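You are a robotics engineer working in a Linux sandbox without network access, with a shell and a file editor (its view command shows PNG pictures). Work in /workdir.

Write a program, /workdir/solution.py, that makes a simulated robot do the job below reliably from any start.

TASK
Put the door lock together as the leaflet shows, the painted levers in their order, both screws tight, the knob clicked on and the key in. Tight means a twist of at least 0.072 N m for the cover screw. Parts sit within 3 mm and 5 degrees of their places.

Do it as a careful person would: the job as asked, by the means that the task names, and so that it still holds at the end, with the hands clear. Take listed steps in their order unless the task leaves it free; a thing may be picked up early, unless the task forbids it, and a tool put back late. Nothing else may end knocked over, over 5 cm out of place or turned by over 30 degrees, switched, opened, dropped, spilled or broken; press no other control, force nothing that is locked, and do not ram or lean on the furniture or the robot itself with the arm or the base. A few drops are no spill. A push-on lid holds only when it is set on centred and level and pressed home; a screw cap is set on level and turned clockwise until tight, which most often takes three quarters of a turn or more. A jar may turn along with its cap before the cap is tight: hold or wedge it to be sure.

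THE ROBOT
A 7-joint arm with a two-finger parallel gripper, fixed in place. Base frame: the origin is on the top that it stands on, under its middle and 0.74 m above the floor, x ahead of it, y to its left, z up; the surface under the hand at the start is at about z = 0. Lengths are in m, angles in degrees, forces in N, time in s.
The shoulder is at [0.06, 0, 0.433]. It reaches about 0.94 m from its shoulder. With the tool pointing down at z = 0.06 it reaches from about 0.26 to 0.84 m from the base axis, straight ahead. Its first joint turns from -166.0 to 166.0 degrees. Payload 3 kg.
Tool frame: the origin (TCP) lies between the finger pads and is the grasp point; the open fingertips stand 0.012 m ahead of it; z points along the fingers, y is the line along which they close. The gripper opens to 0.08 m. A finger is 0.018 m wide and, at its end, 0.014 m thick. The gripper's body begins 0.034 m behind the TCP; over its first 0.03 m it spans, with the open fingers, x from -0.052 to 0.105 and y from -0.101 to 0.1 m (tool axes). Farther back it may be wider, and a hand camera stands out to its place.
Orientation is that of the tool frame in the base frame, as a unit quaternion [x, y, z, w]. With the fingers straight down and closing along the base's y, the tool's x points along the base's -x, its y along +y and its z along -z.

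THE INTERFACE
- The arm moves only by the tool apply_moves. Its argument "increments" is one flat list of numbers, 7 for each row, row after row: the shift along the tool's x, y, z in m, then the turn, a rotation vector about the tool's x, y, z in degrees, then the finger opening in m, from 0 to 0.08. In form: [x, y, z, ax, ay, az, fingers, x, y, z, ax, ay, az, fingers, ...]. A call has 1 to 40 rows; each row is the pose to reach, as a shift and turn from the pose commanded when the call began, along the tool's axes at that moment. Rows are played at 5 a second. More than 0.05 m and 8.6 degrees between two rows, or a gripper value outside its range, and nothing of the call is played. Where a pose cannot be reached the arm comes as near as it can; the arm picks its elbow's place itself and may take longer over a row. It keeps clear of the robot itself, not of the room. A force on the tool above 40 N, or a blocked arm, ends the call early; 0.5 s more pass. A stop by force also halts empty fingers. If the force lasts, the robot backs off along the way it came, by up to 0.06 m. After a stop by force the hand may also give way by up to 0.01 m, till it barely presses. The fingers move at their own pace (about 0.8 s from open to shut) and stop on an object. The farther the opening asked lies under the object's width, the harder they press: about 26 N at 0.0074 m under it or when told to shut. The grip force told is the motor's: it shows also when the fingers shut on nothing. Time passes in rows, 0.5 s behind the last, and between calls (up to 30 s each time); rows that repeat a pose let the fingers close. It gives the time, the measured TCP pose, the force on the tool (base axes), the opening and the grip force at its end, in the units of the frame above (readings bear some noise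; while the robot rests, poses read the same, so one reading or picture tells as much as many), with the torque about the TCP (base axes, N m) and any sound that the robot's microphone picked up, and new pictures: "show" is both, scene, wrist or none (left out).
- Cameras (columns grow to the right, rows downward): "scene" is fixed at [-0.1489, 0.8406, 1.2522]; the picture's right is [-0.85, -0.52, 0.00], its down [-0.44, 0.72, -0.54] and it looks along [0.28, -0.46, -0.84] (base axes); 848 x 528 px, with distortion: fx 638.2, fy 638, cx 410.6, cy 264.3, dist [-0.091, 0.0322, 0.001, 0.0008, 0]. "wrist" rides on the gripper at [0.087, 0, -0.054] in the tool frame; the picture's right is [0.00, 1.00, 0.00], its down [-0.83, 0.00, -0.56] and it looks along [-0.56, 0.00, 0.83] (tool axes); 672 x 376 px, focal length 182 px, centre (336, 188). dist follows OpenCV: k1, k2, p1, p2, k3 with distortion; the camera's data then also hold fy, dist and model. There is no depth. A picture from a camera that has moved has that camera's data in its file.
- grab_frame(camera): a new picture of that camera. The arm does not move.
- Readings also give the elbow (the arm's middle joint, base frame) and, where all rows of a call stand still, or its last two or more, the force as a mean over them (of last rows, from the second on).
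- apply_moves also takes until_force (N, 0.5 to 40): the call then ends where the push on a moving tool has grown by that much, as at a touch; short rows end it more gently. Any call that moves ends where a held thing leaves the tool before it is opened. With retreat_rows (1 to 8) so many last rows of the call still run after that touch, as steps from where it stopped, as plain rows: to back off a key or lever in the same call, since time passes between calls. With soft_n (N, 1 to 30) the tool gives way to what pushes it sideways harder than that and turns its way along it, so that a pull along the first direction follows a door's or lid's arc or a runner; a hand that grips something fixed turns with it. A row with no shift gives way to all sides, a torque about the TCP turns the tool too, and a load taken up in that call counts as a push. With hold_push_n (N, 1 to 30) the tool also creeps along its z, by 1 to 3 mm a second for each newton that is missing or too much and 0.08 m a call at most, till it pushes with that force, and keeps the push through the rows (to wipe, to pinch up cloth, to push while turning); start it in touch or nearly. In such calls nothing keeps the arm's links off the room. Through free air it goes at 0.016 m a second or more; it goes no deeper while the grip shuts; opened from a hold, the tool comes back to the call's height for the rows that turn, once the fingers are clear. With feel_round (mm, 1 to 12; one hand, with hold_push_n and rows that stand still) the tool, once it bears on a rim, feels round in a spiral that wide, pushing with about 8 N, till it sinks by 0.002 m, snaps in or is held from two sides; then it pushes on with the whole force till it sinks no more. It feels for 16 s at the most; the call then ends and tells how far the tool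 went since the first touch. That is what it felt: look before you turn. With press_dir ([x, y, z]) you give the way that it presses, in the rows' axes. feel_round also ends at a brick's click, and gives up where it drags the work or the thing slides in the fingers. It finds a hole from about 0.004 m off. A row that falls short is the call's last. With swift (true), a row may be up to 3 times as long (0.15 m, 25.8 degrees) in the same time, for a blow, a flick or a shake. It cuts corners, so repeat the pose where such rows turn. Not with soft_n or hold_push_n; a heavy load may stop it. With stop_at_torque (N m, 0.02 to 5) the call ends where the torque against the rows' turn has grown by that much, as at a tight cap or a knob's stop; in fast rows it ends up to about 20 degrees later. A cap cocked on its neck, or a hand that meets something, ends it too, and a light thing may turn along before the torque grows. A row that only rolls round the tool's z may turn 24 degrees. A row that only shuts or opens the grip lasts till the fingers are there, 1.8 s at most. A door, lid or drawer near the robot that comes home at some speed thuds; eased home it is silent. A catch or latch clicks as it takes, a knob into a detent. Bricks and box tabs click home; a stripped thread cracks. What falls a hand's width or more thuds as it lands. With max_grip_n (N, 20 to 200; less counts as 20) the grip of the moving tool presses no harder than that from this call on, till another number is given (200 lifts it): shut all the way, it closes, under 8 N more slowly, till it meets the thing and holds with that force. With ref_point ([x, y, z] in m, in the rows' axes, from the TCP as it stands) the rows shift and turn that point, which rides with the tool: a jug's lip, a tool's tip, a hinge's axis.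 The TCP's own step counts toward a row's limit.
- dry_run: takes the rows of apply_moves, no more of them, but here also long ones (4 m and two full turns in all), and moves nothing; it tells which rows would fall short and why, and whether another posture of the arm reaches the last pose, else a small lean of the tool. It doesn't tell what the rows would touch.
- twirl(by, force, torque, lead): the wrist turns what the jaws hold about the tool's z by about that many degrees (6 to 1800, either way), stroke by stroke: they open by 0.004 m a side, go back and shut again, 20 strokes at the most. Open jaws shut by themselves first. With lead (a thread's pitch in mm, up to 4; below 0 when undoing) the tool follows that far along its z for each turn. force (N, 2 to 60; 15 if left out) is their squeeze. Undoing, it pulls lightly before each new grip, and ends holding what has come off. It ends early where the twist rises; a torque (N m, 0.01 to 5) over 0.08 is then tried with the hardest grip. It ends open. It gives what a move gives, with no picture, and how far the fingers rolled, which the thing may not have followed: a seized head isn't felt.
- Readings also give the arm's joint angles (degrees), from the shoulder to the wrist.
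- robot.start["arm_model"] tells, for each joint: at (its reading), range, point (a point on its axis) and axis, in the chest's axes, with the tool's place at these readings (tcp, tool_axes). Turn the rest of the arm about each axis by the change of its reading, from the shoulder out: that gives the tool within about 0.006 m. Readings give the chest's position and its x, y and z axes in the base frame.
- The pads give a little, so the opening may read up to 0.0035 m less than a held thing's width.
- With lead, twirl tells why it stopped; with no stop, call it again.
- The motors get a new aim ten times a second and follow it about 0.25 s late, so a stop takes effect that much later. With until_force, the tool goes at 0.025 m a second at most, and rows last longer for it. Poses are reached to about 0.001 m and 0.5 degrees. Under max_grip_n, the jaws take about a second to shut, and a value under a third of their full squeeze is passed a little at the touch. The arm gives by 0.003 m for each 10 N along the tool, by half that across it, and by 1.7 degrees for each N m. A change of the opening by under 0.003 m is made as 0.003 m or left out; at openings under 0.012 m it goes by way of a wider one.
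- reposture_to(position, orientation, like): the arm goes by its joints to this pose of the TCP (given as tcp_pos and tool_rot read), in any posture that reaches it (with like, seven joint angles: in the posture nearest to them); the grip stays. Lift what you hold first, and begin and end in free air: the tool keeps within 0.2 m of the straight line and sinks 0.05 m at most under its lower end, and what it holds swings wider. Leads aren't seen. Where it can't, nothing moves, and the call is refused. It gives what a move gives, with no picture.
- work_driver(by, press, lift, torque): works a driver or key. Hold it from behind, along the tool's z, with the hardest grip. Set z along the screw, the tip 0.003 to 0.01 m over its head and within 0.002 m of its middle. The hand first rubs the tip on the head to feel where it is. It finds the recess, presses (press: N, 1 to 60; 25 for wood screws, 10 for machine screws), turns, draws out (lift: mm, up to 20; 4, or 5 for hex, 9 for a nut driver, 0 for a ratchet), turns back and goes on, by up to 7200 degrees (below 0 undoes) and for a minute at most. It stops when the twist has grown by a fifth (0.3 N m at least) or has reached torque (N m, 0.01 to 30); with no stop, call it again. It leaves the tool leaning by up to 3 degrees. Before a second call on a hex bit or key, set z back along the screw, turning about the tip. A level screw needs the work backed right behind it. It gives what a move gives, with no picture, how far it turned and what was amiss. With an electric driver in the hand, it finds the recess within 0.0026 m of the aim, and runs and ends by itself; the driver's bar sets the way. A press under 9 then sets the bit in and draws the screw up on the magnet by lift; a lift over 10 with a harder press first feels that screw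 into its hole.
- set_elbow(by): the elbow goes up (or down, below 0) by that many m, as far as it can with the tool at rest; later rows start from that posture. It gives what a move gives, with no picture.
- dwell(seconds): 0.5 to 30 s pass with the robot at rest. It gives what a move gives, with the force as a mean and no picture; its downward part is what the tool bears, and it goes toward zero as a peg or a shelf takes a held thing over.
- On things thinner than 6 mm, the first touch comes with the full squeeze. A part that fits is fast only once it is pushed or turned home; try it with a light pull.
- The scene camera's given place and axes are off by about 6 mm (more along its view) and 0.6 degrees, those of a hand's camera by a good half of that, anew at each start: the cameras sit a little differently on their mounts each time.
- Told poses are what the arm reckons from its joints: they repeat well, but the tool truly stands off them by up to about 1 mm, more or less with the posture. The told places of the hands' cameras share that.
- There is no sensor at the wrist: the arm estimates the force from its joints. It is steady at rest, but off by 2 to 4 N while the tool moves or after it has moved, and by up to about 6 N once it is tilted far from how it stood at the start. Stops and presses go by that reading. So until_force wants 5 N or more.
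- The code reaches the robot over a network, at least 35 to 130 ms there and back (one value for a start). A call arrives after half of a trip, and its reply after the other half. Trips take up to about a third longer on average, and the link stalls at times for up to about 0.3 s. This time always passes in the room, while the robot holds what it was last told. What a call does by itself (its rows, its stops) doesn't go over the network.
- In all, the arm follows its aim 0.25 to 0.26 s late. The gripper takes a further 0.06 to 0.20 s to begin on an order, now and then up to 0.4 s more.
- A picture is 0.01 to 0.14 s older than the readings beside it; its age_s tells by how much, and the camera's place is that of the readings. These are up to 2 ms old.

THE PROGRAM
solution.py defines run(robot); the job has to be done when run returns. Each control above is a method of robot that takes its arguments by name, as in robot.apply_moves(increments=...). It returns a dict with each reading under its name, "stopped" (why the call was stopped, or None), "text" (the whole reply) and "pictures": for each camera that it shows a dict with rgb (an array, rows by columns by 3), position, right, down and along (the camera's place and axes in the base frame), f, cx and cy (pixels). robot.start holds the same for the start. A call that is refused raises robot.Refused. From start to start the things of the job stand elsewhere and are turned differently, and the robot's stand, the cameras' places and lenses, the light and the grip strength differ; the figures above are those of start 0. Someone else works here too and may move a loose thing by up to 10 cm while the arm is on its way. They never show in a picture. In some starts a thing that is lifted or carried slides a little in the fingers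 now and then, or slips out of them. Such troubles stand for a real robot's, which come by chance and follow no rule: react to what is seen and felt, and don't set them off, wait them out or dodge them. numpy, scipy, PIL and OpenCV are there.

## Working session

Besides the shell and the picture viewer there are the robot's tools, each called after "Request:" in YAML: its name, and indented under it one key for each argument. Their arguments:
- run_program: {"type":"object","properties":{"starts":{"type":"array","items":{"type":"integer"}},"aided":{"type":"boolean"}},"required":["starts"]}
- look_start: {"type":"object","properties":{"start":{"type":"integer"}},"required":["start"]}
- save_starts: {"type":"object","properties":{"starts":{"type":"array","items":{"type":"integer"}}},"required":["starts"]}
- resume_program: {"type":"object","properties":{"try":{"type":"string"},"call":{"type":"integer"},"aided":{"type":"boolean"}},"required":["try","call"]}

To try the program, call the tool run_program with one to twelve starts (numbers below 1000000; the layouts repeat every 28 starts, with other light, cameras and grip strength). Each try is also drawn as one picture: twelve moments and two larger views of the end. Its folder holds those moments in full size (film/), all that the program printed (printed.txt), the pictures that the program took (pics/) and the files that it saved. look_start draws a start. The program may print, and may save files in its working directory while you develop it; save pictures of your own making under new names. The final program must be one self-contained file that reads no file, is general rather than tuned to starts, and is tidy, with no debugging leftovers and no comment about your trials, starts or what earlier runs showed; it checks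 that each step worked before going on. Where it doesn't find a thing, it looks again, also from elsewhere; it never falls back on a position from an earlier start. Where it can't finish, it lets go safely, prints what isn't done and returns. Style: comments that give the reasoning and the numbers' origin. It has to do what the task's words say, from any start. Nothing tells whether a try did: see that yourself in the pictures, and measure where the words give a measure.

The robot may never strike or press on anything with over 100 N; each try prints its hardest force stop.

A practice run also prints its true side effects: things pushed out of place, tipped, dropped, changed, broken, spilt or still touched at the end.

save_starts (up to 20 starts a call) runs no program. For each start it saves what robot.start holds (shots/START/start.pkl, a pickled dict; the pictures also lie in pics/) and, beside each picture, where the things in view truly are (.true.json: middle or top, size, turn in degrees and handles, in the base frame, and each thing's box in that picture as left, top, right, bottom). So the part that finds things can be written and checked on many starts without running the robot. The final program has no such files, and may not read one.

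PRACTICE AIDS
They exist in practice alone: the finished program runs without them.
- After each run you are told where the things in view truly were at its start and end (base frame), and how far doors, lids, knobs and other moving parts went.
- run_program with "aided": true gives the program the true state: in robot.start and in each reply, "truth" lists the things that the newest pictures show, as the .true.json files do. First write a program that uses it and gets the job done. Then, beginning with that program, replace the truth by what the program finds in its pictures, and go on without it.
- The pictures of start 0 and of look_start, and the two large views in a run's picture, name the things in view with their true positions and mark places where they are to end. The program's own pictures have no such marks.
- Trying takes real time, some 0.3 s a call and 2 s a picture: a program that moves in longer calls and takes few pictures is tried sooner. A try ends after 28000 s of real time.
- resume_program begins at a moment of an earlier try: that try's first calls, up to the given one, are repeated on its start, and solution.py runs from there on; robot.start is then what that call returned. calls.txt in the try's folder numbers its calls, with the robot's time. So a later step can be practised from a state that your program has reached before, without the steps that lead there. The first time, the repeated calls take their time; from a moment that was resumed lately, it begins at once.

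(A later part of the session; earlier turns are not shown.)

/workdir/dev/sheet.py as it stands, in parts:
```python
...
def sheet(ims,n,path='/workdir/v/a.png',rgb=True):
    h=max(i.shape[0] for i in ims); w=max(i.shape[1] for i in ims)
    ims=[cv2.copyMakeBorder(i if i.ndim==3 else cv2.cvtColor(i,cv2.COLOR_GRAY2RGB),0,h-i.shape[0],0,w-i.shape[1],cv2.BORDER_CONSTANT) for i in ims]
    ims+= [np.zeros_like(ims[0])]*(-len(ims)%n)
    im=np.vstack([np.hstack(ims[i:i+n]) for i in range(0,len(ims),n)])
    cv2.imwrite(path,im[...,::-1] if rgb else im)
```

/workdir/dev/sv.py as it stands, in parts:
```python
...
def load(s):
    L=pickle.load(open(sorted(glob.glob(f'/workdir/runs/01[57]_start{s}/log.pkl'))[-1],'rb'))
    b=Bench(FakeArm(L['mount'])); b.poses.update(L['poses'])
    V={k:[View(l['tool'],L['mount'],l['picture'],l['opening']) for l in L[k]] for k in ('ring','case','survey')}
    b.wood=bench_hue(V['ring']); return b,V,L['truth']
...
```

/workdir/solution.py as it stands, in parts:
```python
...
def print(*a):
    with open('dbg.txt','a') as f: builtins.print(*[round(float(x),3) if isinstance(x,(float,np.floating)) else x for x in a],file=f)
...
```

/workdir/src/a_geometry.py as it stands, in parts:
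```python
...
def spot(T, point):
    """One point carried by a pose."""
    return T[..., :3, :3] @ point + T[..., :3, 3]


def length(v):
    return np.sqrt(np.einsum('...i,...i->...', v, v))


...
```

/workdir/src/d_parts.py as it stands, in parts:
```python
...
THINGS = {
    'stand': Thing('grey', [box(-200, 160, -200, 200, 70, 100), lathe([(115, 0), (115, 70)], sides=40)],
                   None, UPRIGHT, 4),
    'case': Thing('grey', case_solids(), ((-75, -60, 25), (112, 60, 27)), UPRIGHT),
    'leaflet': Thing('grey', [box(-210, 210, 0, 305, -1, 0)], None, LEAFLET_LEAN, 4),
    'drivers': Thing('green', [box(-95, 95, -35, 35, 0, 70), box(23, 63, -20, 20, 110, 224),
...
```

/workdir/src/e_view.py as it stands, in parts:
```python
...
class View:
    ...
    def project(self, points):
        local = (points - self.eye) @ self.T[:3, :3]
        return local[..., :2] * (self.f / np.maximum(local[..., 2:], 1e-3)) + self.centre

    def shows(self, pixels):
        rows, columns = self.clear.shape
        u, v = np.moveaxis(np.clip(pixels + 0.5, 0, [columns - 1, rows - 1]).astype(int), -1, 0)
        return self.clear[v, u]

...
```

```bash
cd /workdir; cat src/g_search.py src/h_bench.py
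```

```text
# ----------------------------------------------------------------------------
# Searching pictures for a thing whose pose is not known
# ----------------------------------------------------------------------------

COLOURS = ('grey', 'brass', 'red', 'blue', 'yellow', 'green', 'orange', 'wood')


def hues(rgb):
    """log(red / green) and log(green / blue): the same in light and shade."""
    logs = np.log(cv2.GaussianBlur(rgb.astype(np.float32), (0, 0), 0.7) + 10)
    return logs[..., :2] - logs[..., 1:]


def bench_hue(views):
    """The hue of the wooden bench. Colours are told against it, which takes out the camera's cast."""
    found = np.concatenate([hues(view.rgb)[view.clear][::20] for view in views])
    return np.median(found[np.abs(found.sum(1) - 0.6) < 0.3], 0)


class Evidence:
    """A picture's colour classes, and its sharp edges as far as no known thing accounts for them."""

    def __init__(self, view, wood):
        self.view = view
        a, b = np.moveaxis(hues(view.rgb) - wood, -1, 0)
        glare = (view.smooth[..., 0] > 240) & (view.smooth[..., 1] > 228)
        grey = (a + b < -0.22) & (a > -0.6) & (b > -0.62)
        classes = (grey, (b > 0.21) & (np.abs(a) < 0.35) | glare, (a > 0.33) & (b < 0.08), (a < -0.42) & (b < -0.58),
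                   (b > 0.35) & (a < 0.1) & (a > -0.35), (a < -0.55) & (b > -0.3), (a > 0.1) & (b > 0.13), ~grey)
        self.colours = np.packbits(np.stack(classes, -1), -1, 'little').ravel()

        # An edge's direction is kept as a complex number of twice its angle,
        # so that clutter, which runs every way, adds up to nothing.
        image = cv2.GaussianBlur(view.rgb.astype(np.float32), (0, 0), 0.6)
        slopes = cv2.Sobel(image, -1, 1, 0, scale=1 / 8) + 1j * cv2.Sobel(image, -1, 0, 1, scale=1 / 8)
        doubled = (slopes * slopes).sum(-1) + 1e-6
        strength, across = np.sqrt(np.abs(doubled)), np.sqrt(doubled / np.abs(doubled))
        pixels, step = np.stack(np.indices(strength.shape)[::-1], -1), np.stack([across.real, across.imag], -1)
        ridge = (strength >= sample(strength, pixels + step)) & (strength > sample(strength, pixels - step))
        plain = ridge * view.clear * np.clip((strength / (length(image) + 60) - 0.018) / 0.03, 0, 1)
        self.pixels = np.flatnonzero(plain)
        self.edges = (plain * across * across).ravel()[self.pixels].astype(np.complex64)
        self.owners = {}

    def explain(self, name, T, others):
        """Put the edges along a thing's own down to that thing."""
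        thing, drawn = THINGS[name], np.zeros(self.view.clear.shape, np.uint8)
        if self.view.shows(self.view.project(carry(T, thing.points[::7]))).any():
            shown = self.view.edge_points(thing, T, others)
            ends = thing.points[shown, None] + thing.steps[shown, None] * np.array([[-0.5], [0.5]])
            cv2.polylines(drawn, self.view.project(carry(T, ends)).round().astype(np.int32), False, 1, 3)
        if name == 'leaflet':
            # Its drawings look like the parts, so the whole sheet is blanked.
            rim = carry(T, thing.points)
            rim = rim[carry(inv(self.view.T), rim)[:, 2] > 0.02]
            if len(rim):
                cv2.fillConvexPoly(drawn, cv2.convexHull(self.view.project(rim).astype(np.int32)), 1)
        self.owners[name] = drawn.ravel()[self.pixels] > 0

    def open_edges(self, blur):
        free = ~np.any([np.zeros(len(self.pixels), bool), *self.owners.values()], 0)
        image = np.zeros(self.view.clear.shape + (2,), np.float32)
        image.view(np.complex64).ravel()[self.pixels[free]] = self.edges[free] * (2.5 * blur)
        return cv2.GaussianBlur(image, (0, 0), blur).view(np.complex64).ravel()

    def index(self, x, y, z):
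        """Pixel numbers for camera coordinates, and whether the picture shows them."""
        (rows, columns), scale = self.view.clear.shape, self.view.f / np.maximum(z, 1e-3)
        u = np.clip(x * scale + columns / 2, 0, columns - 1).astype(np.int32)
        pixels = np.clip(y * scale + rows / 2, 0, rows - 1).astype(np.int32) * columns + u
        return pixels, self.view.clear.ravel()[pixels]

    def has(self, colour, pixels):
        return (self.colours[pixels] >> COLOURS.index(colour)) & 1


class Search:
    """Poses are drawn at random through pixels of the thing's colour; the best are then varied and sifted."""

    def __init__(self, bench, name, evidence):
        self.thing, self.evidence, self.rng = THINGS[name], evidence, bench.rng
        self.others, self.blocks = bench.others(name), bench.blocks(name) + STAND
        # Key and spindle stand in holes of the pin block, which its outline leaves out.
        self.solids = bench.blocks(name, 'pin block') + STAND

    def view_weights(self, points):
        """How much each picture counts for a point: the five nearest that show it."""
        weights = np.zeros((len(self.evidence), len(points)), np.float32)
        for weight, picture in zip(weights, self.evidence):
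            view = picture.view
            shown = np.flatnonzero(view.shows(view.project(points)))
            weight[shown] = ~shadowed(view.eye, points[shown], self.blocks) / length(points[shown] - view.eye)
        weights[weights < np.sort(weights, 0)[-5:][0]] = 0
        return weights / (weights.sum(0) + 1)

    def sight_lines(self, area):
        """Rays through pixels of the right colour next to open edges."""
        lines = []
        height = min((self.thing.rests[0] @ self.thing.tops[2].mean(0))[2], 0.02 if self.thing.loose else 1)
        for picture in self.evidence:
            view = picture.view
            pixels = np.flatnonzero(np.abs(picture.open_edges(2)) > 0.12)
            pixels = self.rng.permutation(pixels[picture.has(self.thing.colour, pixels) > 0])[:len(pixels) // 3 + 300]
            v, u = np.divmod(pixels, view.clear.shape[1])
            rays = np.c_[(np.c_[u, v] - view.centre) / view.f, np.ones(len(u))] @ view.T[:3, :3].T
            rays = rays[unit(rays)[:, 2] < -0.25]
            rays /= -rays[:, 2:]
            ends = view.eye + rays * (view.eye[2] - height)
            inside = gap(ends[:, None], 0, [area]) < 0
            rays, ends = rays[inside], ends[inside]
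            lines.append(np.c_[np.tile(view.eye, (len(rays), 1)), rays, ends])
        # Busy spots are thinned out, so that they do not crowd out a small part.
        lines = np.concatenate(lines)
        _, cell, crowd = np.unique(np.floor(lines[:, 6:8] / 0.01) @ [1, 1000], return_inverse=True, return_counts=True)
        return lines[self.rng.random(len(lines)) < 25 / crowd[cell], :6]

    def guesses(self, lines, count):
        """Poses that put a point of the thing on a sight line: flat on the bench, or raised and free to tilt."""
        thing, rng = self.thing, self.rng
        lines, rest = lines[rng.integers(len(lines), size=count)], rng.integers(len(thing.rests), size=count)
        free = thing.loose & (rng.random(count) < 0.6)
        R = rot(2, rng.uniform(0, 360, count)) @ thing.rests[rest]
        anchors = np.einsum('nij,nj->ni', R, thing.swatches(thing.rests, 48)[rest, rng.integers(48, size=count)])
        height = anchors[:, 2] - thing.foot(pose(R=thing.rests))[rest] + free * rng.triangular(0, 12, 62, count) * MM
        points = lines[:, :3] + lines[:, 3:] * (lines[:, 2] - height)[:, None]
        return pose(points - anchors, R), points, free

    def scores(self, poses, weights, samples, swatches, blur):
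        """Agreement in edges (up to about 1) plus agreement in colour (up to 0.5)."""
        thing, total = self.thing, np.zeros(len(poses))
        points, steps, left, right, sharp = (a[:samples].T.astype(np.float32) for a in thing.samples)
        tops = thing.swatches(poses, swatches).transpose(0, 2, 1).astype(np.float32)
        for weight, picture in zip(weights, self.evidence):
            seen = np.flatnonzero(weight)
            edges = picture.open_edges(blur) if len(seen) else None
            for some in (seen[first:first + 1000] for first in range(0, len(seen), 1000)):
                local = (inv(picture.view.T) @ poses[some]).astype(np.float32)
                R, shift = local[:, :3, :3].transpose(1, 0, 2), local[:, :3, 3:].transpose(1, 0, 2)
                eyes = -(R * shift).sum(0)
                a, b = eyes @ left > (points * left).sum(0), eyes @ right > (points * right).sum(0)
                (x, y, z), (dx, dy, dz) = R @ points + shift, R @ steps
                pixels, shown = picture.index(x, y, z)
                due = (a != b) | a & (sharp > 0)
                du, dv, edge = dx * z - x * dz, dy * z - y * dz, edges[pixels]
                agree = (edge.real * (dv * dv - du * du) - 2 * edge.imag * du * dv) / (du * du + dv * dv + 1e-9)
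                shown &= due
                score = (np.clip(agree, -0.3, 1) * shown).sum(1) / (0.6 * shown.sum(1) + 0.4 * due.sum(1) + 2)
                pixels, shown = picture.index(*((local[:, :3, :3] @ tops[some]).transpose(1, 0, 2) + shift))
                score += 0.5 * (picture.has(thing.colour, pixels) * shown).sum(1) / (0.6 * shown.sum(1) + 0.4 * swatches)
                total[some] += weight[some] * score
        return total

    def oddness(self, poses):
        """A deduction for poses that sink into something, float, or are not the right way up."""
        thing = self.thing
        if not thing.loose:
            return np.zeros(len(poses))
        sunk = gap(carry(poses, thing.inner[:12])[..., None, :], 0, self.solids, 0.0) < -1.5 * MM
        floating = gap(carry(poses, thing.samples[0][:120]), 0, self.blocks, 15 * MM)
        floating = np.minimum(floating, thing.foot(poses))
        return (0.5 * sunk.mean(1) + 0.02 * np.maximum(floating / MM - 2.5, 0)
                + 0.05 * np.minimum(tilt_of(poses) / 60, 1) * (thing.spins != 0))

    def varied(self, poses, free, size):
        """The poses, each moved by about so many mm; now and then turned half round, as parts look alike that way."""
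        thing, count = self.thing, len(poses)
        half = (thing.high - thing.low) / 2 / MM
        motion = self.rng.normal(size=(count, 6)) * size * self.rng.uniform(0.2, 1, (count, 1))
        motion[:, 3:] = np.degrees(motion[:, 3:] / np.sqrt(half @ half - half * half + 25))
        motion *= self.rng.random((count, 6)) < 0.7
        spin = np.degrees(motion[:, 2] * MM / thing.radius) * ~free + 180 * (self.rng.random(count) < 0.06)
        motion[~free, 2:] = 0
        flipped = thing.loose & (self.rng.random(count) < 0.1)
        motion[flipped, 3:] = 180 * np.eye(3)[self.rng.integers(3, size=flipped.sum())]
        poses = pose(spot(poses, thing.middle) + motion[:, :3] * MM,
                     rot(2, spin) @ poses[:, :3, :3] @ turn(motion[:, 3:])) @ pose(-thing.middle)
        foot = thing.foot(poses)
        poses[:, 2, 3] -= np.where(free, np.minimum(foot, 0), foot)
        return poses

    def distinct(self, poses, scores, count):
        """The best poses, leaving out those that nearly repeat a better one."""
        order = np.argsort(-scores)[:count * 8]
        marks = carry(poses[order], self.thing.samples[0][:6])
        kept, open_ = [], np.ones(len(order), bool)
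        while open_.any() and len(kept) < count:
            kept.append(open_.argmax())
            open_ &= length(marks - marks[kept[-1]]).mean(1) > 2 * MM + 0.08 * self.thing.radius
        return order[kept]

    def run(self, area, count=30000):
        """Likely poses within an area, with their scores, the best first."""
        lines = self.sight_lines(area)
        if not len(lines):
            return []
        poses, points, free = self.guesses(lines, count)
        weights = self.view_weights(points)
        votes = np.full(count, 1e-3)
        for weight, picture in zip(weights, self.evidence):
            pixels = picture.index(*carry(inv(picture.view.T), points).T)[0]
            votes += weight * picture.has(self.thing.colour, pixels) * (np.abs(picture.open_edges(2)[pixels]) > 0.08)
        kept = self.rng.choice(count, count // 2, p=votes ** 3 / (votes ** 3).sum())
        poses = pose(points[kept], rot(2, self.rng.uniform(0, 360, len(kept)))) @ pose(-points[kept]) @ poses[kept]
        weights, free = weights[:, kept], free[kept]
        size = 2 + 0.15 * self.thing.radius / MM
        blur = float(np.clip(size / 5, 1.2, 3.5))
        scores = self.scores(poses, weights, 48, 16, blur)
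        kept = np.argsort(-scores)[:1200]
        poses, weights, free = poses[kept], weights[:, kept], free[kept]
        scores = scores[kept] - 0.4 * self.oddness(poses)
        for step, keep in enumerate((250, 180, 120, 80, 55, 40, 28, 20, 14, 10, 8, 8)):
            kept, brood = self.distinct(poses, scores, keep), 8 + 2 * step
            poses, weights, free = poses[kept], weights[:, kept], free[kept]
            if step in (3, 7):
                weights = self.view_weights(carry(poses, self.thing.swatches(poses, 6)).reshape(-1, 3))
                weights = weights.reshape(len(weights), -1, 6).sum(-1)
                weights[weights < np.sort(weights, 0)[-5:][0]] = 0
                weights /= np.maximum(weights.sum(0), 3)
            family = np.repeat(np.arange(len(poses)), brood)
            young = self.varied(poses[family], free[family], max(size * 0.76 ** step, 0.8))
            young[::brood] = poses
            scores = self.scores(young, weights[:, family], 70 + 20 * step, 24 + 2 * step, max(blur * 0.88 ** step, 1))
            best = scores.reshape(-1, brood).argmax(1) + np.arange(len(poses)) * brood
            poses, scores = young[best], scores[best] - self.oddness(young[best]) * min(0.4 + 0.15 * step, 1)
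        return [poses[i] for i in self.distinct(poses, scores, 4)]

    def judge(self, T):
        """Fit a pose finely; gives its merit (about 1 if it is right, under 0.7 if not) and the pose."""
        thing = self.thing
        weights = self.view_weights(carry(T, thing.swatches(T, 8))).sum(1)
        weights[weights < np.sort(weights)[-5:][0]] = 0
        views = [picture.view for picture, weight in zip(self.evidence, weights) if weight]
        spread = [3, 3, 3, 6, 6, 6] if thing.loose else [5, 5, 0.5, 0.1, 0.1, 3]
        T, found = fit(thing, T, views, spread, others=self.others, reach=3)
        score = self.scores(T[None], weights[:, None] / max(weights.sum(), 1e-6), 300, 48, 1)[0]
        return 0.6 * (score + found) - self.oddness(T[None])[0], T
# ----------------------------------------------------------------------------
# What is known of the bench, and looking it over
# ----------------------------------------------------------------------------

FIXTURES = ['case', 'leaflet', 'drivers', 'rack', 'pin block']
PARTS = [name for name, thing in THINGS.items() if thing.loose]


def slab(height):
    return block(np.eye(4), (-3000, -3000, -200), (3000, 3000, height))


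def around(T, radius):
    """The area within so many mm of a pose."""
    return block(pose(T[:3, 3] * [1, 1, 0]), (-radius, -radius, -100), (radius, radius, 400), True)


def spread_over(area, spacing=0.025):
    """Points all over an area, at the height of a lying part."""
    T, half, _ = area
    points = carry(T, grid(*(np.arange(-h, h + MM, spacing) for h in half[:2]), [0]))
    return points[gap(points[:, None], 0, [area]) < MM] * [1, 1, 0] + 18 * MM * Z


class Bench:
    def __init__(self, arm):
        self.arm, self.rng, self.poses = arm, arm.rng, {'stand': np.eye(4)}
        self.unknown_height = 265

    def others(self, *left_out):
        return [(THINGS[name], T) for name, T in self.poses.items() if name not in left_out]

    def frame(self):
        """The bench's own axes, from the foot of the leaflet: x along the bench, y toward the wall."""
        return pose(self.poses['leaflet'][:3, 3], rot(2, yaw_of(self.poses['case'])))

    def blocks(self, *left_out):
        """The bench, the wall, the leaflet with its easel, and the other known things as obstacles."""
        room = [slab(0)]
        if 'leaflet' in self.poses:
            room += [block(self.frame(), (-3000, 220, 0), (3000, 600, 2000)),
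                     block(self.poses['leaflet'], (-213, 0, -100), (213, 310, 2))]
        if 'drivers' in self.poses:
            # The electric driver's direction bar sticks out 20 mm at its side.
            room.append(block(self.poses['drivers'], (30, -42, 70), (56, 42, 120)))
        return room + [b for thing, T in self.others('stand', 'leaflet', *left_out) for b in thing.blocks(T)]

    def vantages(self, points, distance, blocks):
        """Free tool poses that look at some of the points, and how well each shows each point (0 to 1)."""
        rng, count = self.rng, 1500
        R = rot(2, rng.uniform(0, 360, count)) @ FINGERS_DOWN @ rot(1, rng.choice([0, 0, 0, 15, 30], count))
        rays = np.c_[rng.normal(0, 0.4, count), rng.uniform(-0.85, 0.2, count), np.ones(count)]
        rays = carry(self.arm.mount, rays * distance * rng.triangular(0.7, 0.8, 1.7, (count, 1)))
        tools, hand = pose(rng.choice(points, count) - np.einsum('nij,nj->ni', R, rays), R), self.arm.outline()
        tools = tools[gap(carry(tools, hand[:, :3]), hand[:, 3], blocks + STAND) > 28 * MM]
        cameras = tools @ self.arm.mount
        x, y, z = np.moveaxis(carry(inv(cameras), points), -1, 0)
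        rays = unit(cameras[:, None, :3, 3] - points).astype(np.float32)
        # The picture spans 1.85 by 1.03 focal lengths each way, and the fingers begin 0.29 below its middle.
        framed = (np.abs(x) < 1.6 * z) & (y > -0.93 * z) & (y < 0.27 * z) & (rays[..., 2] > 0.55)
        return tools, rays, framed * (distance / np.maximum(z, distance)) ** 3

    def look_over(self, points, distance, times, *left_out):
        """Pictures that show each point from so many sides and from about that distance, as far as can be."""
        arm, screens = self.arm, self.blocks(*left_out) + STAND
        blocks = self.blocks() + [slab(self.unknown_height)]
        tools, rays, worth = self.vantages(points, distance, blocks)
        wanted, checked, views, enough = np.full(len(points), float(times)), np.zeros(len(tools), bool), [], 0.3
        for _ in range(min(2 * len(tools), 900)):
            way = inv(arm.T) @ tools
            gain = worth @ np.sqrt(wanted / times)
            best = (gain / (1 + length(way[:, :3, 3]) + length(turn_of(way)) / 300) * (gain > enough)).argmax()
            if gain[best] <= enough:
                break
            if not checked[best]:
                checked[best], framed = True, np.flatnonzero(worth[best])
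                worth[best, framed] *= ~shadowed(spot(tools[best], arm.mount[:3, 3]), points[framed], screens)
                continue
            seen, q = worth[best].copy(), arm.posture_for(tools[best], blocks)
            worth[best] = 0
            if q is None:
                continue
            try:
                arm.travel(q, blocks)
            except NoWay:
                continue
            views.append(arm.look())
            enough, wanted = max(enough, 0.06 * gain[best]), np.maximum(wanted - (seen > 0.5 * seen.max()), 0)
            # A second picture tells something new only from 30 degrees or more to the side.
            worth *= 1 - (seen > 0.5 * seen.max()) * np.clip(1 - length(rays - rays[best]) / 0.5, 0, 1)
        return views

    def ring_of_views(self):
        """Pictures from high above, all round the robot; the fingers stand differently in each, for calibrating."""
        arm, views = self.arm, []
        arm.line(at(z=max(0, 340 - arm.aim[2, 3] / MM)) @ arm.aim)
        for i, azimuth in enumerate(np.arange(-75, 76, 25) * (-1 if arm.aim[1, 3] > 0 else 1)):
            radius, pitch = ((470, 10), (380, 20))[i % 2]
            T = at(yaw=azimuth) @ at(radius, 0, 340) @ pose(R=FINGERS_DOWN @ rot(1, pitch))
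            arm.travel(arm.posture_for(T, []), [slab(self.unknown_height)])
            arm.play([arm.aim] * 5, (20 + 10 * i) * MM)
            views.append(arm.look())
        return views

    def find_fixtures(self, views):
        """Other jobs stand farther along the bench, so all is sought round the case once that is found."""
        evidence = [Evidence(view, self.wood) for view in views]
        for name in FIXTURES:
            thing = THINGS[name]
            area = around(self.poses['case'], 550) if 'case' in self.poses else around(np.eye(4), 950)
            guesses = [] if name in self.poses else Search(thing, evidence, self.blocks() + STAND, self.rng).run(area)
            for T, score in guesses[:1]:
                T, found = fit(thing, T, views, [5, 5, 0.1, 0.05, 0.05, 3], others=self.others(), reach=3)
                print(name, six(T), score, found)
                if score > 0.65 and found > 0.33:
                    self.poses[name] = T
            if name in self.poses:
                for picture in evidence:
                    picture.explain(name, self.poses[name], self.others(name))

    def workplace(self, margin):
        """The stretch of the bench that the fixtures stand on, and so many mm more to either side."""
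        along = [spot(inv(self.frame()), self.poses[name][:3, 3])[0] / MM for name in FIXTURES if name in self.poses]
        return block(self.frame(), (min(along) - margin, -560, -100), (max(along) + margin, 100, 400))
```

```bash
cd /workdir; for f in exp_lib.py exp1.py sv.py t.py ld.py sheet.py lv.py; do echo "#### $f"; cat dev/$f; done
```

```text
#### exp_lib.py
import pickle, os, sys, builtins, time
np.set_printoptions(precision=2, suppress=True, linewidth=170)
def six(T): return np.r_[T[:3,3]*1000,turn_of(T)]
def print(*a):
    with open('dbg.txt','a') as f: builtins.print(*[round(float(x),3) if isinstance(x,(float,np.floating)) else x for x in a],file=f)
def pack(v): return dict(tool=v.tool,picture=dict(rgb=v.rgb,f=v.f,cx=v.centre[0]+.5,cy=v.centre[1]+.5),opening=v.opening)
import traceback
LIMIT=600
class Proxy:
    def __init__(s,r): s.r=r; s.start=r.start; s.Refused=r.Refused; s.n=0; s.truth={}; s.eat(r.start)
    def eat(s,r):
        for t in r.get('truth',[]): s.truth[t['name']]=t
    def __getattr__(s,name):
        def f(**k):
            d={a:(np.round(b,3).tolist() if a in('position',) else np.round(b).astype(int).tolist() if a=='like' else (len(b)//7,np.round(np.array(b[-7:])*[1e3,1e3,1e3,1,1,1,1e3],1).tolist()) if a=='increments' else b) for a,b in k.items() if a!='orientation'}
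            with open('trace.txt','a') as o:
                try: r=getattr(s.r,name)(**k)
                except s.Refused as e: o.write(f'REFUSED {name} {d} {e}\n'); raise
                s.n+=1; s.eat(r)
                o.write(f"{s.n} {name} {d} -> "+(f"t={r['clock']} p={r['tcp_pos']} F={r['ft_force']} w={r['gripper_width']} q={np.round(r['joint angles']).astype(int).tolist()} {r['stopped'] or ''} {' '.join(l for l in r['text'].splitlines() if 'heard' in l)}" if 'tcp_pos' in r else r['text'][:300])+'\n')
            return r
        return f
def guarded(f):
    def run(robot):
        import signal,threading
        def late(*a): raise KeyboardInterrupt('watchdog')
        signal.signal(signal.SIGALRM,late); signal.alarm(LIMIT)
        t=threading.Timer(LIMIT+60,lambda:os._exit(1)); t.daemon=True; t.start()
        try: f(Proxy(robot))
        except BaseException: print(traceback.format_exc())
        signal.alarm(0); t.cancel()
    return run
TN={'follower':'follower','deadbolt':'deadbolt','snib':'snib','spring':'latch spring','latch bolt':'latch bolt','cover':'lock cover','keep':'bolt keep','key':'door key','spindle':'square spindle','rose':'knob rose','knob':'oval door knob','first screw':'cover screw','second screw':'cover screw'}
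for c in ('red','blue','yellow','green','orange'): TN[c+' lever']=c+'-painted lock lever'
def versus(n,T,truth):
    t=truth.get(TN.get(n))
    if t is None: return np.zeros(5)
    per={'spindle':90,'knob':180,'spring':180,'rose':1e-3}.get(n,1e-3 if 'screw' in n else 360)
    return np.r_[(spot(T,THINGS[n].middle)-t['centre'])*1000,wrap(yaw_of(T)-t.get('yaw',0),per),0 if n=='spring' else tilt_of(T)-t.get('tilt',0)]
#### exp1.py
LIMIT=700
@guarded
def run(robot):
    a=Arm(robot); b=Bench(a); log={}
    try:
        V=b.ring_of_views(); log['ring']=[pack(v) for v in V]
        a.mount=mount_from_pads(V); print('pads',six(inv(TOLD_MOUNT)@a.mount))
        for v in V: v.remount(a.mount)
        b.wood=bench_hue(V); b.find_fixtures(V)
        if len(b.poses)<5:
            W=b.look_over(spread_over(b.workplace(300),.06),.5,2); log['high']=[pack(v) for v in W]; print('high',len(W),a.reply['clock'])
            b.find_fixtures(V+W)
        if len(b.poses)<5: return
        b.unknown_height=80
        C=b.look_over(carry(b.poses['case'],grid([-80,0,100],[-60,0,60],[46])*MM),.22,6,'case'); log['case']=[pack(v) for v in C]
        a.mount,b.poses['case']=calibrate(C,a.mount,b.poses['case']); print('cal',len(C),six(inv(TOLD_MOUNT)@a.mount),six(b.poses['case']),a.reply['clock'])
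        del V,C
        S=b.look_over(spread_over(b.workplace(300)),.24,3); log['survey']=[pack(v) for v in S]; print('survey',len(S),a.reply['clock'],time.process_time())
    finally:
        log.update(poses=b.poses,mount=a.mount,truth=robot.truth); pickle.dump(log,open('log.pkl','wb'))
#### sv.py
from ld import *
_p=print; exec(open('/workdir/dev/exp_lib.py').read()); print=_p
class FakeArm:
    def __init__(s,m): s.mount=m; s.rng=np.random.default_rng(0)
def load(s):
    L=pickle.load(open(sorted(glob.glob(f'/workdir/runs/01[57]_start{s}/log.pkl'))[-1],'rb'))
    b=Bench(FakeArm(L['mount'])); b.poses.update(L['poses'])
    V={k:[View(l['tool'],L['mount'],l['picture'],l['opening']) for l in L[k]] for k in ('ring','case','survey')}
    b.wood=bench_hue(V['ring']); return b,V,L['truth']
STARTS=(3,4,5,7,8,9,18,20,21)
#### t.py
from sv import *
for s in map(int,sys.argv[1:]):
    b,V,truth=load(s); V=V['survey']+V['case']; t=time.time()
    for n in FIXTURES[1:]:
        T,f=fit(THINGS[n],b.poses[n],V,[4,4,1,.3,.3,3],others=b.others(n),reach=6); b.poses[n]=T
    Ev=[Evidence(v,b.wood) for v in V]
    for n in b.poses:
        for e in Ev: e.explain(n,b.poses[n],b.others(n))
    o=[]
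    for n in PARTS:
        S=Search(b,n,Ev); R=sorted(map(S.judge,S.run(b.workplace(300))),key=lambda r:-r[0]); T=R[0][1]
        d=versus(n,T,truth); bad=abs(d[:3]).max()>3 or abs(d[3:]).max()>8
        if bad or R[0][0]<.8 or n in PARTS[-5:]: o.append('%s %.2f'%(n[:6],R[0][0])+(' !%s'%d.round().astype(int) if bad and 'screw' not in n else '')+(' %s'%np.r_[T[:3,3]*1000,tilt_of(T)].round().astype(int) if 'screw' in n else ''))
        b.poses[n]=T
        for e in Ev: e.explain(n,T,b.others(n))
    print(s,'%.0fs'%(time.time()-t),' '.join('; '.join(o).split()))
    pickle.dump(b.poses,open(f'/tmp/poses{s}.pkl','wb'))
#### ld.py
import glob,pickle,sys,time
sys.path.insert(0,'/workdir/dev')
from sheet import sheet
for f in sorted(glob.glob('/workdir/src/[a-z]_*.py')): exec(compile(open(f).read(),f,'exec'))
np.set_printoptions(precision=2, suppress=True, linewidth=170)
def six(T): return np.r_[T[:3,3]*1000,turn_of(T)]
def draw(items,v,size=500,pad=12,gamma=.7):
    uvs=[v.project(carry(T,S.points[v.edge_points(S,T,[o for o in items if o[1] is not T])])) for S,T in items]; uv=np.concatenate(uvs)
    if not len(uv): return np.zeros((10,10,3),np.uint8)
    lo=np.maximum(uv.min(0)-pad,0).astype(int); hi=(uv.max(0)+pad).astype(int)
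    im=v.rgb[lo[1]:hi[1],lo[0]:hi[0]]; sc=size/max(im.shape[:2])
    im=cv2.resize(((im/im.max())**gamma*255).astype(np.uint8),None,fx=sc,fy=sc,interpolation=cv2.INTER_CUBIC)
    for p in (uv-lo+.5)*sc-.5: cv2.circle(im,tuple((p*16).astype(int)),8,(255,0,255),-1,cv2.LINE_AA,4)
    return im
#### sheet.py
import cv2,numpy as np
def sheet(ims,n,path='/workdir/v/a.png',rgb=True):
    h=max(i.shape[0] for i in ims); w=max(i.shape[1] for i in ims)
    ims=[cv2.copyMakeBorder(i if i.ndim==3 else cv2.cvtColor(i,cv2.COLOR_GRAY2RGB),0,h-i.shape[0],0,w-i.shape[1],cv2.BORDER_CONSTANT) for i in ims]
    ims+= [np.zeros_like(ims[0])]*(-len(ims)%n)
    im=np.vstack([np.hstack(ims[i:i+n]) for i in range(0,len(ims),n)])
    cv2.imwrite(path,im[...,::-1] if rgb else im)
#### lv.py
import sys,pickle,cv2,numpy as np
sys.path.insert(0,'/workdir/dev')
from sheet import sheet
L=pickle.load(open(f'/workdir/runs/{sys.argv[1]}/log.pkl','rb')); o=[]
for tag in sys.argv[2:]:
    l=[l for l in L if l['tag']==tag][-1]; im=l['reply']['pictures']['wrist']['rgb'][60:330,166:506]
    im=cv2.resize(((im/255)**.75*255).astype(np.uint8),None,fx=1.5,fy=1.5,interpolation=cv2.INTER_CUBIC); cv2.putText(im,tag,(5,15),0,.5,(255,0,0)); o.append(im)
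sheet(o,3)
```

```bash
cd /workdir; cat dev/exp2.py; ls runs | tr '\n' ' '; ls /tmp/*.pkl; df -h /workdir | tail -1
```

```text
@guarded
def run(robot):
    a=Arm(robot); rng=a.rng; out=[]
    a.line(at(z=max(0,340-a.aim[2,3]*1000))@a.aim)
    a.travel(a.posture_for(at(330,0,330)@pose(R=FINGERS_DOWN),[]),[])
    def dry(G,w=.02):
        D=inv(a.aim)@G; return robot.dry_run(increments=np.r_[D[:3,3],turn_of(D),w].tolist())
    for G in (at(300,0,60),at(230,0,30),at(200,0,30),at(100,0,110),at(180,0,200),at(900,0,30)):
        r=dry(G@pose(R=FINGERS_DOWN)); print(r)
    a.travel(a.posture_for(at(330,0,330,180)@pose(R=FINGERS_DOWN),[]),[])
    for k in range(60):
        while 1:
            G=at(yaw=rng.uniform(-100,100))@at(rng.uniform(150,330),0,rng.uniform(150,250),rng.uniform(0,360))@pose(R=FINGERS_DOWN@rot(1,rng.choice([0,0,15,30])))
            if length((G-a.T)[:3,3])>.15: continue
            q=a.posture_for(G,[])
            if q is not None and np.abs(q-a.q).max()<50 and clearance(np.linspace(a.q,q,9),a.outline(),[slab(80)]).min()>.02: break
        c=clearance(q,a.outline(),[])
        try: a.travel(q,[]); ok=1
        except robot.Refused: ok=0
        print(ok,q.round(),(G[:3,3]*1000).round(),c*1000,slack(q))
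003_start1 004_start0 005_start0 006_start18 007_start0 007_start14 007_start16 007_start19 007_start23 008_start14 009_start14 010_start14 011_start14 012_start14 013_start18 013_start20 013_start3 013_start5 014_start0 014_start18 015_start0 015_start18 015_start5 015_start9 016_start14 017_start20 017_start21 017_start3 017_start4 017_start5 017_start7 017_start8 017_start9 /tmp/poses18.pkl
/tmp/poses20.pkl
/tmp/poses21.pkl
/tmp/poses3.pkl
/tmp/poses4.pkl
/tmp/poses5.pkl
/tmp/poses7.pkl
/tmp/poses8.pkl
/tmp/poses9.pkl
/dev/vda        252G  2.6G   79G   4% /
```

View /workdir/start0/pics/000_scene.png

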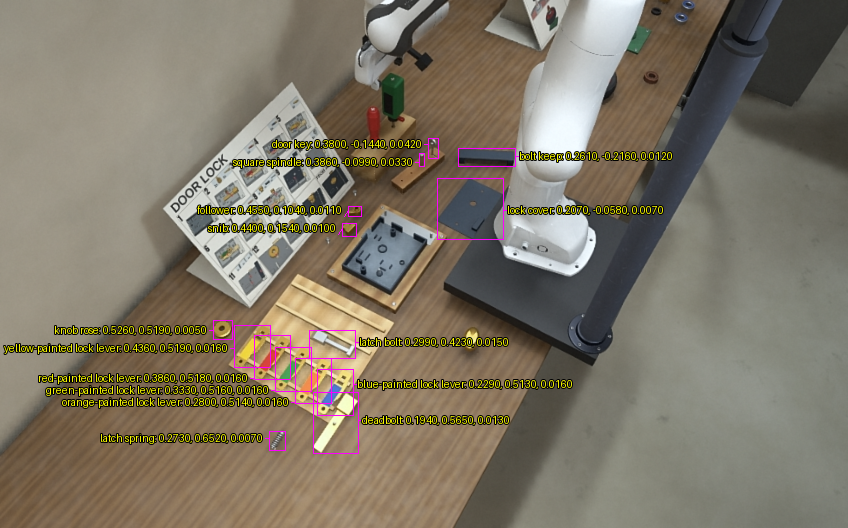

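```bash
cd /workdir; ls runs/017_start8 runs/017_start8/film runs/012_start14; ls shots | tr '\n' ' '; cat shots/0/pics/*scene*.true.json | head -c 2500; cat runs/016_start14/dbg.txt | head -12 | cut -c1-600
```

```text
runs/012_start14:
calls.txt
dbg.txt
film
film.png
log.pkl
pics
printed.txt
solution.py

runs/017_start8:
calls.txt
dbg.txt
film
film.png
log.pkl
pics
printed.txt
solution.py
trace.txt

runs/017_start8/film:
00_0s.png
01_18s.png
02_30s.png
03_51s.png
04_70s.png
05_89s.png
06_102s.png
07_122s.png
08_145s.png
09_173s.png
10_194s.png
11_224s.png
0 1 10 11 12 13 14 15 16 17 18 19 2 20 21 22 23 24 25 26 27 28 29 3 30 31 4 5 56 57 6 7 8 9 {"time_s": 0.0, "things": [{"name": "deadbolt", "centre": [0.194, 0.565, 0.013], "size": [0.124, 0.03, 0.019], "yaw": -89.0, "tilt": 15, "foot_top_z": [0.0, 0.026], "box": [313, 392, 358, 453]}, {"name": "red-painted lock lever", "centre": [0.386, 0.518, 0.016], "size": [0.102, 0.026, 0.002], "yaw": -88.0, "tilt": 0, "foot_top_z": [0.015, 0.018], "box": [254, 335, 290, 379]}, {"name": "blue-painted lock lever", "centre": [0.229, 0.513, 0.016], "size": [0.102, 0.027, 0.002], "yaw": -88.0, "tilt": 0, "foot_top_z": [0.015, 0.018], "box": [317, 369, 353, 415]}, {"name": "yellow-painted lock lever", "centre": [0.436, 0.519, 0.016], "size": [0.102, 0.029, 0.002], "yaw": -88.0, "tilt": 0, "foot_top_z": [0.015, 0.018], "box": [234, 325, 270, 367]}, {"name": "green-painted lock lever", "centre": [0.333, 0.516, 0.016], "size": [0.102, 0.026, 0.002], "yaw": -88.0, "tilt": 0, "foot_top_z": [0.015, 0.018], "box": [275, 347, 311, 391]}, {"name": "orange-painted lock lever", "centre": [0.28, 0.514, 0.016], "size": [0.102, 0.028, 0.002], "yaw": -88.0, "tilt": 0, "foot_top_z": [0.015, 0.018], "box": [295, 358, 331, 403]}, {"name": "latch bolt",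 "centre": [0.299, 0.423, 0.015], "size": [0.101, 0.024, 0.017], "yaw": 4.0, "tilt": 0, "foot_top_z": [0.006, 0.023], "box": [309, 330, 355, 358]}, {"name": "lock cover", "centre": [0.207, -0.058, 0.007], "size": [0.16, 0.13, 0.013], "yaw": -92.0, "tilt": 0, "foot_top_z": [0.0, 0.013], "box": [437, 178, 503, 239]}, {"name": "bolt keep", "centre": [0.261, -0.216, 0.012], "size": [0.031, 0.142, 0.024], "yaw": -63.0, "tilt": 0, "foot_top_z": [0.0, 0.024], "box": [458, 148, 515, 166]}, {"name": "follower", "centre": [0.455, 0.104, 0.011], "size": [0.021, 0.031, 0.022], "yaw": -54.0, "tilt": 0, "foot_top_z": [0.0, 0.023], "box": [348, 206, 361, 216]}, {"name": "latch spring", "centre": [0.273, 0.652, 0.007], "size": [0.036, 0.014, 0.014], "yaw": 92.0, "tilt": 0, "foot_top_z": [0.0, 0.014], "box": [269, 431, 285, 450]}, {"name": "snib", "centre": [0.44, 0.154, 0.01], "size": [0.028, 0.025, 0.019], "yaw": 84.0, "tilt": 0, "foot_top_z": [0.0, 0.019], "box": [342, 223, 356, 236]}, {"name": "square spindle", "centre": [0.386, -0.099, 0.033], "size": [0.008, 0.008, 0.056], "yaw": -102.0, "tilt": 0, "foot_top_z": [0.005, 0.061], "box": [419, 153, 424, 166]}, {"name": "door key", "centre": [0.38, -0.144, 0.042], "size": [0.006, 0.027, 0.073], "yaw": -102.0, "tilt": 0, "foot_top_z": [0.005, 0.078], "box": [428, 138, 438, 158]}, {"name": "knob rose{'stopped': None, 'text': "would fall short: row 1 (row 1: the arm would meet the robot's body; short by 0.227 m and 0.0 degrees; another posture of the arm reaches the last pose)", 'would fall short': "row 1 (row 1: the arm would meet the robot's body; short by 0.227 m and 0.0 degrees; another posture of the arm reaches the last pose)", 'truth': [{'name': 'deadbolt', 'centre': [0.283, 0.394, 0.012], 'size': [0.124, 0.03, 0.019], 'yaw': -88.0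, 'tilt': 13, 'foot_top_z': [-0.001, 0.026]}, {'name': 'red-painted lock lever', 'centre': [0.299, 0.256, 0.016], 'size': [0.102, 0.026, 0.002], 'yaw': -4
{'stopped': None, 'text': "would fall short: row 1 (row 1: the arm would meet the robot's body; short by 0.281 m and 0.0 degrees; no clear posture reaches the last pose from here; it does with the tool turned by [0.0, 30.0, 0.0] degrees about the base axes)", 'would fall short': "row 1 (row 1: the arm would meet the robot's body; short by 0.281 m and 0.0 degrees; no clear posture reaches the last pose from here; it does with the tool turned by [0.0, 30.0, 0.0] degrees about the base axes)", 'truth': [{'name': 'deadbolt', 'centre': [0.283, 0.394, 0.012], 'size': [0.124, 0.03, 0.019], 'yaw': -88
{'stopped': None, 'text': "would fall short: row 1 (row 1: the arm would meet the robot's body; short by 0.308 m and 0.0 degrees; no clear posture reaches the last pose from here)", 'would fall short': "row 1 (row 1: the arm would meet the robot's body; short by 0.308 m and 0.0 degrees; no clear posture reaches the last pose from here)", 'truth': [{'name': 'deadbolt', 'centre': [0.283, 0.394, 0.012], 'size': [0.124, 0.03, 0.019], 'yaw': -88.0, 'tilt': 13, 'foot_top_z': [-0.001, 0.026]}, {'name': 'red-painted lock lever', 'centre': [0.299, 0.256, 0.016], 'size': [0.102, 0.026, 0.002], 'yaw': -4
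{'stopped': None, 'text': "would fall short: row 1 (row 1: the arm would meet the robot's body; short by 0.294 m and 0.0 degrees; no clear posture reaches the last pose from here)", 'would fall short': "row 1 (row 1: the arm would meet the robot's body; short by 0.294 m and 0.0 degrees; no clear posture reaches the last pose from here)", 'truth': [{'name': 'deadbolt', 'centre': [0.283, 0.394, 0.012], 'size': [0.124, 0.03, 0.019], 'yaw': -88.0, 'tilt': 13, 'foot_top_z': [-0.001, 0.026]}, {'name': 'red-painted lock lever', 'centre': [0.299, 0.256, 0.016], 'size': [0.102, 0.026, 0.002], 'yaw': -4
{'stopped': None, 'text': "would fall short: row 1 (row 1: the arm would meet the robot's body; short by 0.174 m and 0.0 degrees; no clear posture reaches the last pose from here)", 'would fall short': "row 1 (row 1: the arm would meet the robot's body; short by 0.174 m and 0.0 degrees; no clear posture reaches the last pose from here)", 'truth': [{'name': 'deadbolt', 'centre': [0.283, 0.394, 0.012], 'size': [0.124, 0.03, 0.019], 'yaw': -88.0, 'tilt': 13, 'foot_top_z': [-0.001, 0.026]}, {'name': 'red-painted lock lever', 'centre': [0.299, 0.256, 0.016], 'size': [0.102, 0.026, 0.002], 'yaw': -4
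{'stopped': None, 'text': 'would fall short: row 1 (row 1: joint 1, 2 at its end (1 is at the shoulder); short by 0.061 m and 0.0 degrees; no clear posture reaches the last pose from here)', 'would fall short': 'row 1 (row 1: joint 1, 2 at its end (1 is at the shoulder); short by 0.061 m and 0.0 degrees; no clear posture reaches the last pose from here)', 'truth': [{'name': 'deadbolt', 'centre': [0.283, 0.394, 0.012], 'size': [0.124, 0.03, 0.019], 'yaw': -88.0, 'tilt': 13, 'foot_top_z': [-0.001, 0.026]}, {'name': 'red-painted lock lever', 'centre': [0.299, 0.256, 0.016], 'size': [0.102, 0.026,
```

```bash
cd /workdir; awk '/^def versus|^TN=/{f=1} f' runs/012_start14/solution.py | tail -75 | cut -c1-220; python3 - <<'E'
import json,glob,numpy as np
for s in range(28):
    th={}
    for f in glob.glob(f'shots/{s}/pics/*.true.json'):
        for t in json.load(open(f))['things']: th[t['name']]=t
    o=[]
    for n,t in th.items():
        c=np.array(t['centre'])*1000; r=np.hypot(c[0]-60,c[1]); d=np.hypot(max(c[0]-160,0),max(abs(c[1])-200,0))
        tag=('t%d'%t['tilt'] if t.get('tilt',0)>18 and 'spring' not in n else '')+(' r%d'%r if r>770 else '')+(' (%d,%d)'%(c[0],c[1]) if d<50 else '')
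        if tag: o.append(n.replace('-painted lock lever','').split()[-1]+' '+tag.strip())
    print(s,len(th),'; '.join(o))
E
```

```text
        for dx in (-70,-40,-15):
            G=up(T@g,50)@at(dx); h=hand_spheres(.08)
            if gap(carry(G,h[:,:3]),h[:,3],s.blocks[1:]+STAND)>.01: a.line(G); v.append(s.look(n+' top')); break
        a.line(up(T@g,35)); v.append(s.look(n+' near'))
        t=s.truth.get(TN[n],{})
        if t.get('tilt',0)>1:
            c=pose(t['centre']); T1,f=max((fit(S,c@pose(R=turn(rot(2,d)@X*t['tilt'])@T[:3,:3])@pose(-S.middle),v,[5,5,5,8,8,8],reach=8) for d in range(0,360,45)),key=lambda r:r[1])
        else: T1,f=fit(S,T,v,[3,3,.7,.5,.5,3],reach=5)
        print('    fit',six(inv(T)@T1),round(f,2)); T=T1
        a.line(T@g@at(z=-25),still=3,opening=(width+12)*MM); a.line(T@g,step=.004,until_force=8); s.say('down')
        a.play([a.aim]*7,0,max_grip_n=force); v=s.look(n+' shut'); s.say('shut')
        T,f=fit(S,T,[v],[2,2,.1,.3,.3,3]); s.H=inv(v.tool)@T; s.f0=f; print('    held',six(s.H@g),round(f,2))
        a.line(up(a.aim,30),step=.01); a.line(up(a.aim,60)); s.g=g
    def align(s,n,seat,h,rounds=1):
        a=s.a; S=SHAPES[n]
        s.go(up(s.case@seat@inv(s.H),h+50)); v=s.look(n+' above'); s.H=inv(v.tool)@s.held(S,v)[0]
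        for k in range(rounds):
            G=s.case@seat@inv(s.H); G=(a.aim@inv(a.T) if k else np.eye(4))@G
            a.line(up(G,h+5)); a.line(up(G,h),step=.002); v=s.look(n+' hover')
            C,f=fit(SHAPES['case'],s.case,[v],[1,1,1,.05,.05,.5],others=s.placed+[(S,v.tool@s.H)],reach=3)
            T,f2=s.held(S,v); s.H=inv(v.tool)@T
            print('    case',six(inv(s.case)@C),round(f,2),'held',six(s.H@s.g),round(f2,2),'off',six(inv(C@seat)@T)); s.case=pose(C[:3,3],rot(2,yaw_of(C)))
            s.log[-1].update(case=C,part=T)
    def held(s,S,v):
        T,f=fit(S,v.tool@s.H,[v],[1,1,.3,1,1,2],frame=v.tool,reach=3)
        if f<s.f0*.75:
            T,f=max((fit(S,v.tool@at(0,0,z)@s.H,[v],[1,1,5,2,8,2],frame=v.tool,reach=5) for z in (0,3,6,9,12)),key=lambda r:r[1]); print('    SLID?')
        return T,f
    def where(s,seat): print('    at',six(inv(s.case@seat)@s.a.T@s.H))
    def lower(s,seat,h,extra=4):
        a=s.a; a.line(up(s.case@seat@inv(s.H),h+1)); a.line(up(a.aim,-h-extra),step=.0015,until_force=6); s.say('in'); s.where(seat)
    def release(s,n,seat,width):
        a=s.a; T=a.T@s.H; s.look(n+' in'); a.play([a.aim]*3,(width+4)*MM); s.say('open'); a.line(up(a.aim,30),step=.008); a.line(up(a.aim,15),opening=.08,still=3); v=[s.look(n+' done')]
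        a.line(up(a.aim,10)@at(-70)); v.append(s.look(n+' done2'))
        T,f=fit(SHAPES[n],T,v,[1,1,1,2,2,3],others=s.placed+[(SHAPES['case'],s.case)],reach=3)
        print('    END fit',six(inv(s.case@seat)@T),round(f,2))
        if TN[n] in s.truth: print('    END truth',six(inv(s.case@seat)@s.tpose(n)),s.truth[TN[n]]['foot_top_z'],s.truth[TN[n]].get('tilt'))
        s.placed.append((SHAPES[n],T)); a.line(up(a.aim,30))
    def put(s,n,g,width,seat,h,**k):
        s.pick(n,g,width,seat,**k); s.align(n,seat,h); s.lower(seat,h); s.release(n,seat,width)
    def save(s): pickle.dump(s.log,open('log.pkl','wb'))
def start14(robot):
    sys.path.insert(0,'/workdir/dev'); from cam import Cam
    sc=Cam(pickle.load(open('/workdir/shots/14/start.pkl','rb'))['pictures']['scene'])
    a,b=sc.hit([(452,162),(557,259)]); d=a-b; L=pose((a+b)/2,rot(2,np.degrees(np.arctan2(d[1],d[0]))-90))
    blocks=[block(np.eye(4),(-2000,-2000,-100),(2000,2000,55)),block(L,(240,-2000,0),(400,2000,2000)),block(L@pose(R=rot(1,34)),(-5,-220,-10),(100,220,320)),block(pose(sc.hit((608,325)),L[:3,:3]),(-50,-110,0),(50,110,235
    return Exp(robot,at(519.19,-72.21,0,-45.13)@at(-3,-.45),pickle.load(open('/workdir/dev/calib1.pkl','rb'))[14],blocks)
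import builtins
def print(*a):
    with open('dbg.txt','a') as f: builtins.print(*a,file=f)


def extra(r): print('    ',[l for l in r['text'].split('\n') if l.split(':')[0] not in ('tool_rot','joint angles','elbow','chest position','chest axes','mean force','gripper_width','grip_force') and 'joints allow' not in
def run(robot):
    e=start14(robot); a=e.a
    e.placed=[(SHAPES['cover'],e.case@at(0,0,RIM))]
    try:
        for n,g,w,seat,h in (('keep',grip(0,0,8,90),31,at(100.5,0,FLOOR),21),('key',grip(0,0,50,90),8,at(*KEY_AXIS,FLOOR),33),
                ('spindle',grip(0,0,36,90),8,at(*SPINDLE_AXIS,FLOOR),27),('rose',grip(0,0,1.5,90),40,at(*SPINDLE_AXIS,48),37),('knob',grip(0,0,26,0),33,at(*SPINDLE_AXIS,58),27)):
            e.eat(robot.grab_frame(camera='scene'))
            if n=='keep': g=grip(0,20,8,90,20)
            T=None
            if n=='knob':
                T=e.tpose(n); g=grip(0,0,24,0,68); e.go(T@at(100,0,60)@g); a.line(T@at(60)@g); v=e.look('knob side')
                T,f=fit(SHAPES[n],T,[v],[3,3,.5,.3,.3,3]); a.line(T@g,step=.005,until_force=8); e.say('side'); a.play([a.aim]*7,0); a.line(T@at(0,0,4)@g)
                T=T@at(150); a.line(up(T@g,4),step=.01); a.line(up(T@g,-1),step=.001,until_force=6); e.say('set'); a.play([a.aim]*5,.08); a.line(T@at(50,0,20)@g); a.line(up(a.aim,80))
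                g=grip(0,0,26,0); e.eat(robot.grab_frame(camera='scene'))
            e.pick(n,g,w,seat,T=T); e.align(n,seat,h,2); e.lower(seat,h,2); extra(a.reply)
            if (inv(e.case@seat)@a.T@e.H)[2,3]>.002:
                e.look(n+' stuck'); a.play([a.aim]*5,hold_push_n=20 if n=='knob' else 8,feel_round=3); extra(a.reply); e.where(seat)
                a.line(up(a.aim,-(inv(e.case@seat)@a.T@e.H)[2,3]*1000-2),step=.002,until_force=8); extra(a.reply); e.where(seat)
            e.release(n,seat,w); e.blocks+=SHAPES[n].blocks(e.case@seat)
    finally: e.save()


0 16 cover (207,-58)
1 16 
2 16 
3 16 
4 16 bolt t95; cover (196,27); rose r803
5 16 
6 16 red r809; yellow r833; green r786
7 16 
8 16 blue (202,70); keep r820; spring (73,-176)
9 16 deadbolt t25; blue (185,125); screw t47
10 16 snib (106,244)
11 16 spring (183,202)
12 16 follower (61,246)
13 16 
14 16 blue (182,151); keep r825; knob (157,-186)
15 16 cover (208,-162)
16 16 
17 16 
18 16 deadbolt t24; blue (22,231); green t23
19 16 
20 16 deadbolt t25; red t24; yellow t20; bolt t20; cover (207,-175); rose (162,163)
21 16 cover (145,-155); spring (209,107)
22 16 
23 16 blue (198,218); spring (163,-186); rose (204,-95)
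24 16 blue (196,116); keep r804
25 16 red r772; yellow r795
26 16 
27 16 
```

```bash
cd /workdir/dev; cat > t2.py <<'E'
from sv import *
ims=[]
for s in (5,20):
    b,V,truth=load(s); P=pickle.load(open(f'/tmp/poses{s}.pkl','rb')); V=V['survey']+V['case']
    for n in ('key','keep'):
        p=spot(P[n],THINGS[n].middle); W=sorted([v for v in V if v.shows(v.project(p))],key=lambda v:length(v.eye-p))[:4]
        for v in W:
            u=v.project(p).astype(int); r=45 if n=='key' else 70; im=v.rgb[max(u[1]-r,0):u[1]+r,max(u[0]-r,0):u[0]+r]
            ims.append(cv2.resize(((im/255)**.7*255).astype(np.uint8),None,fx=130/r,fy=130/r,interpolation=cv2.INTER_CUBIC))
sheet(ims,4)
E
python3 t2.py
```

```text
(no output)
```

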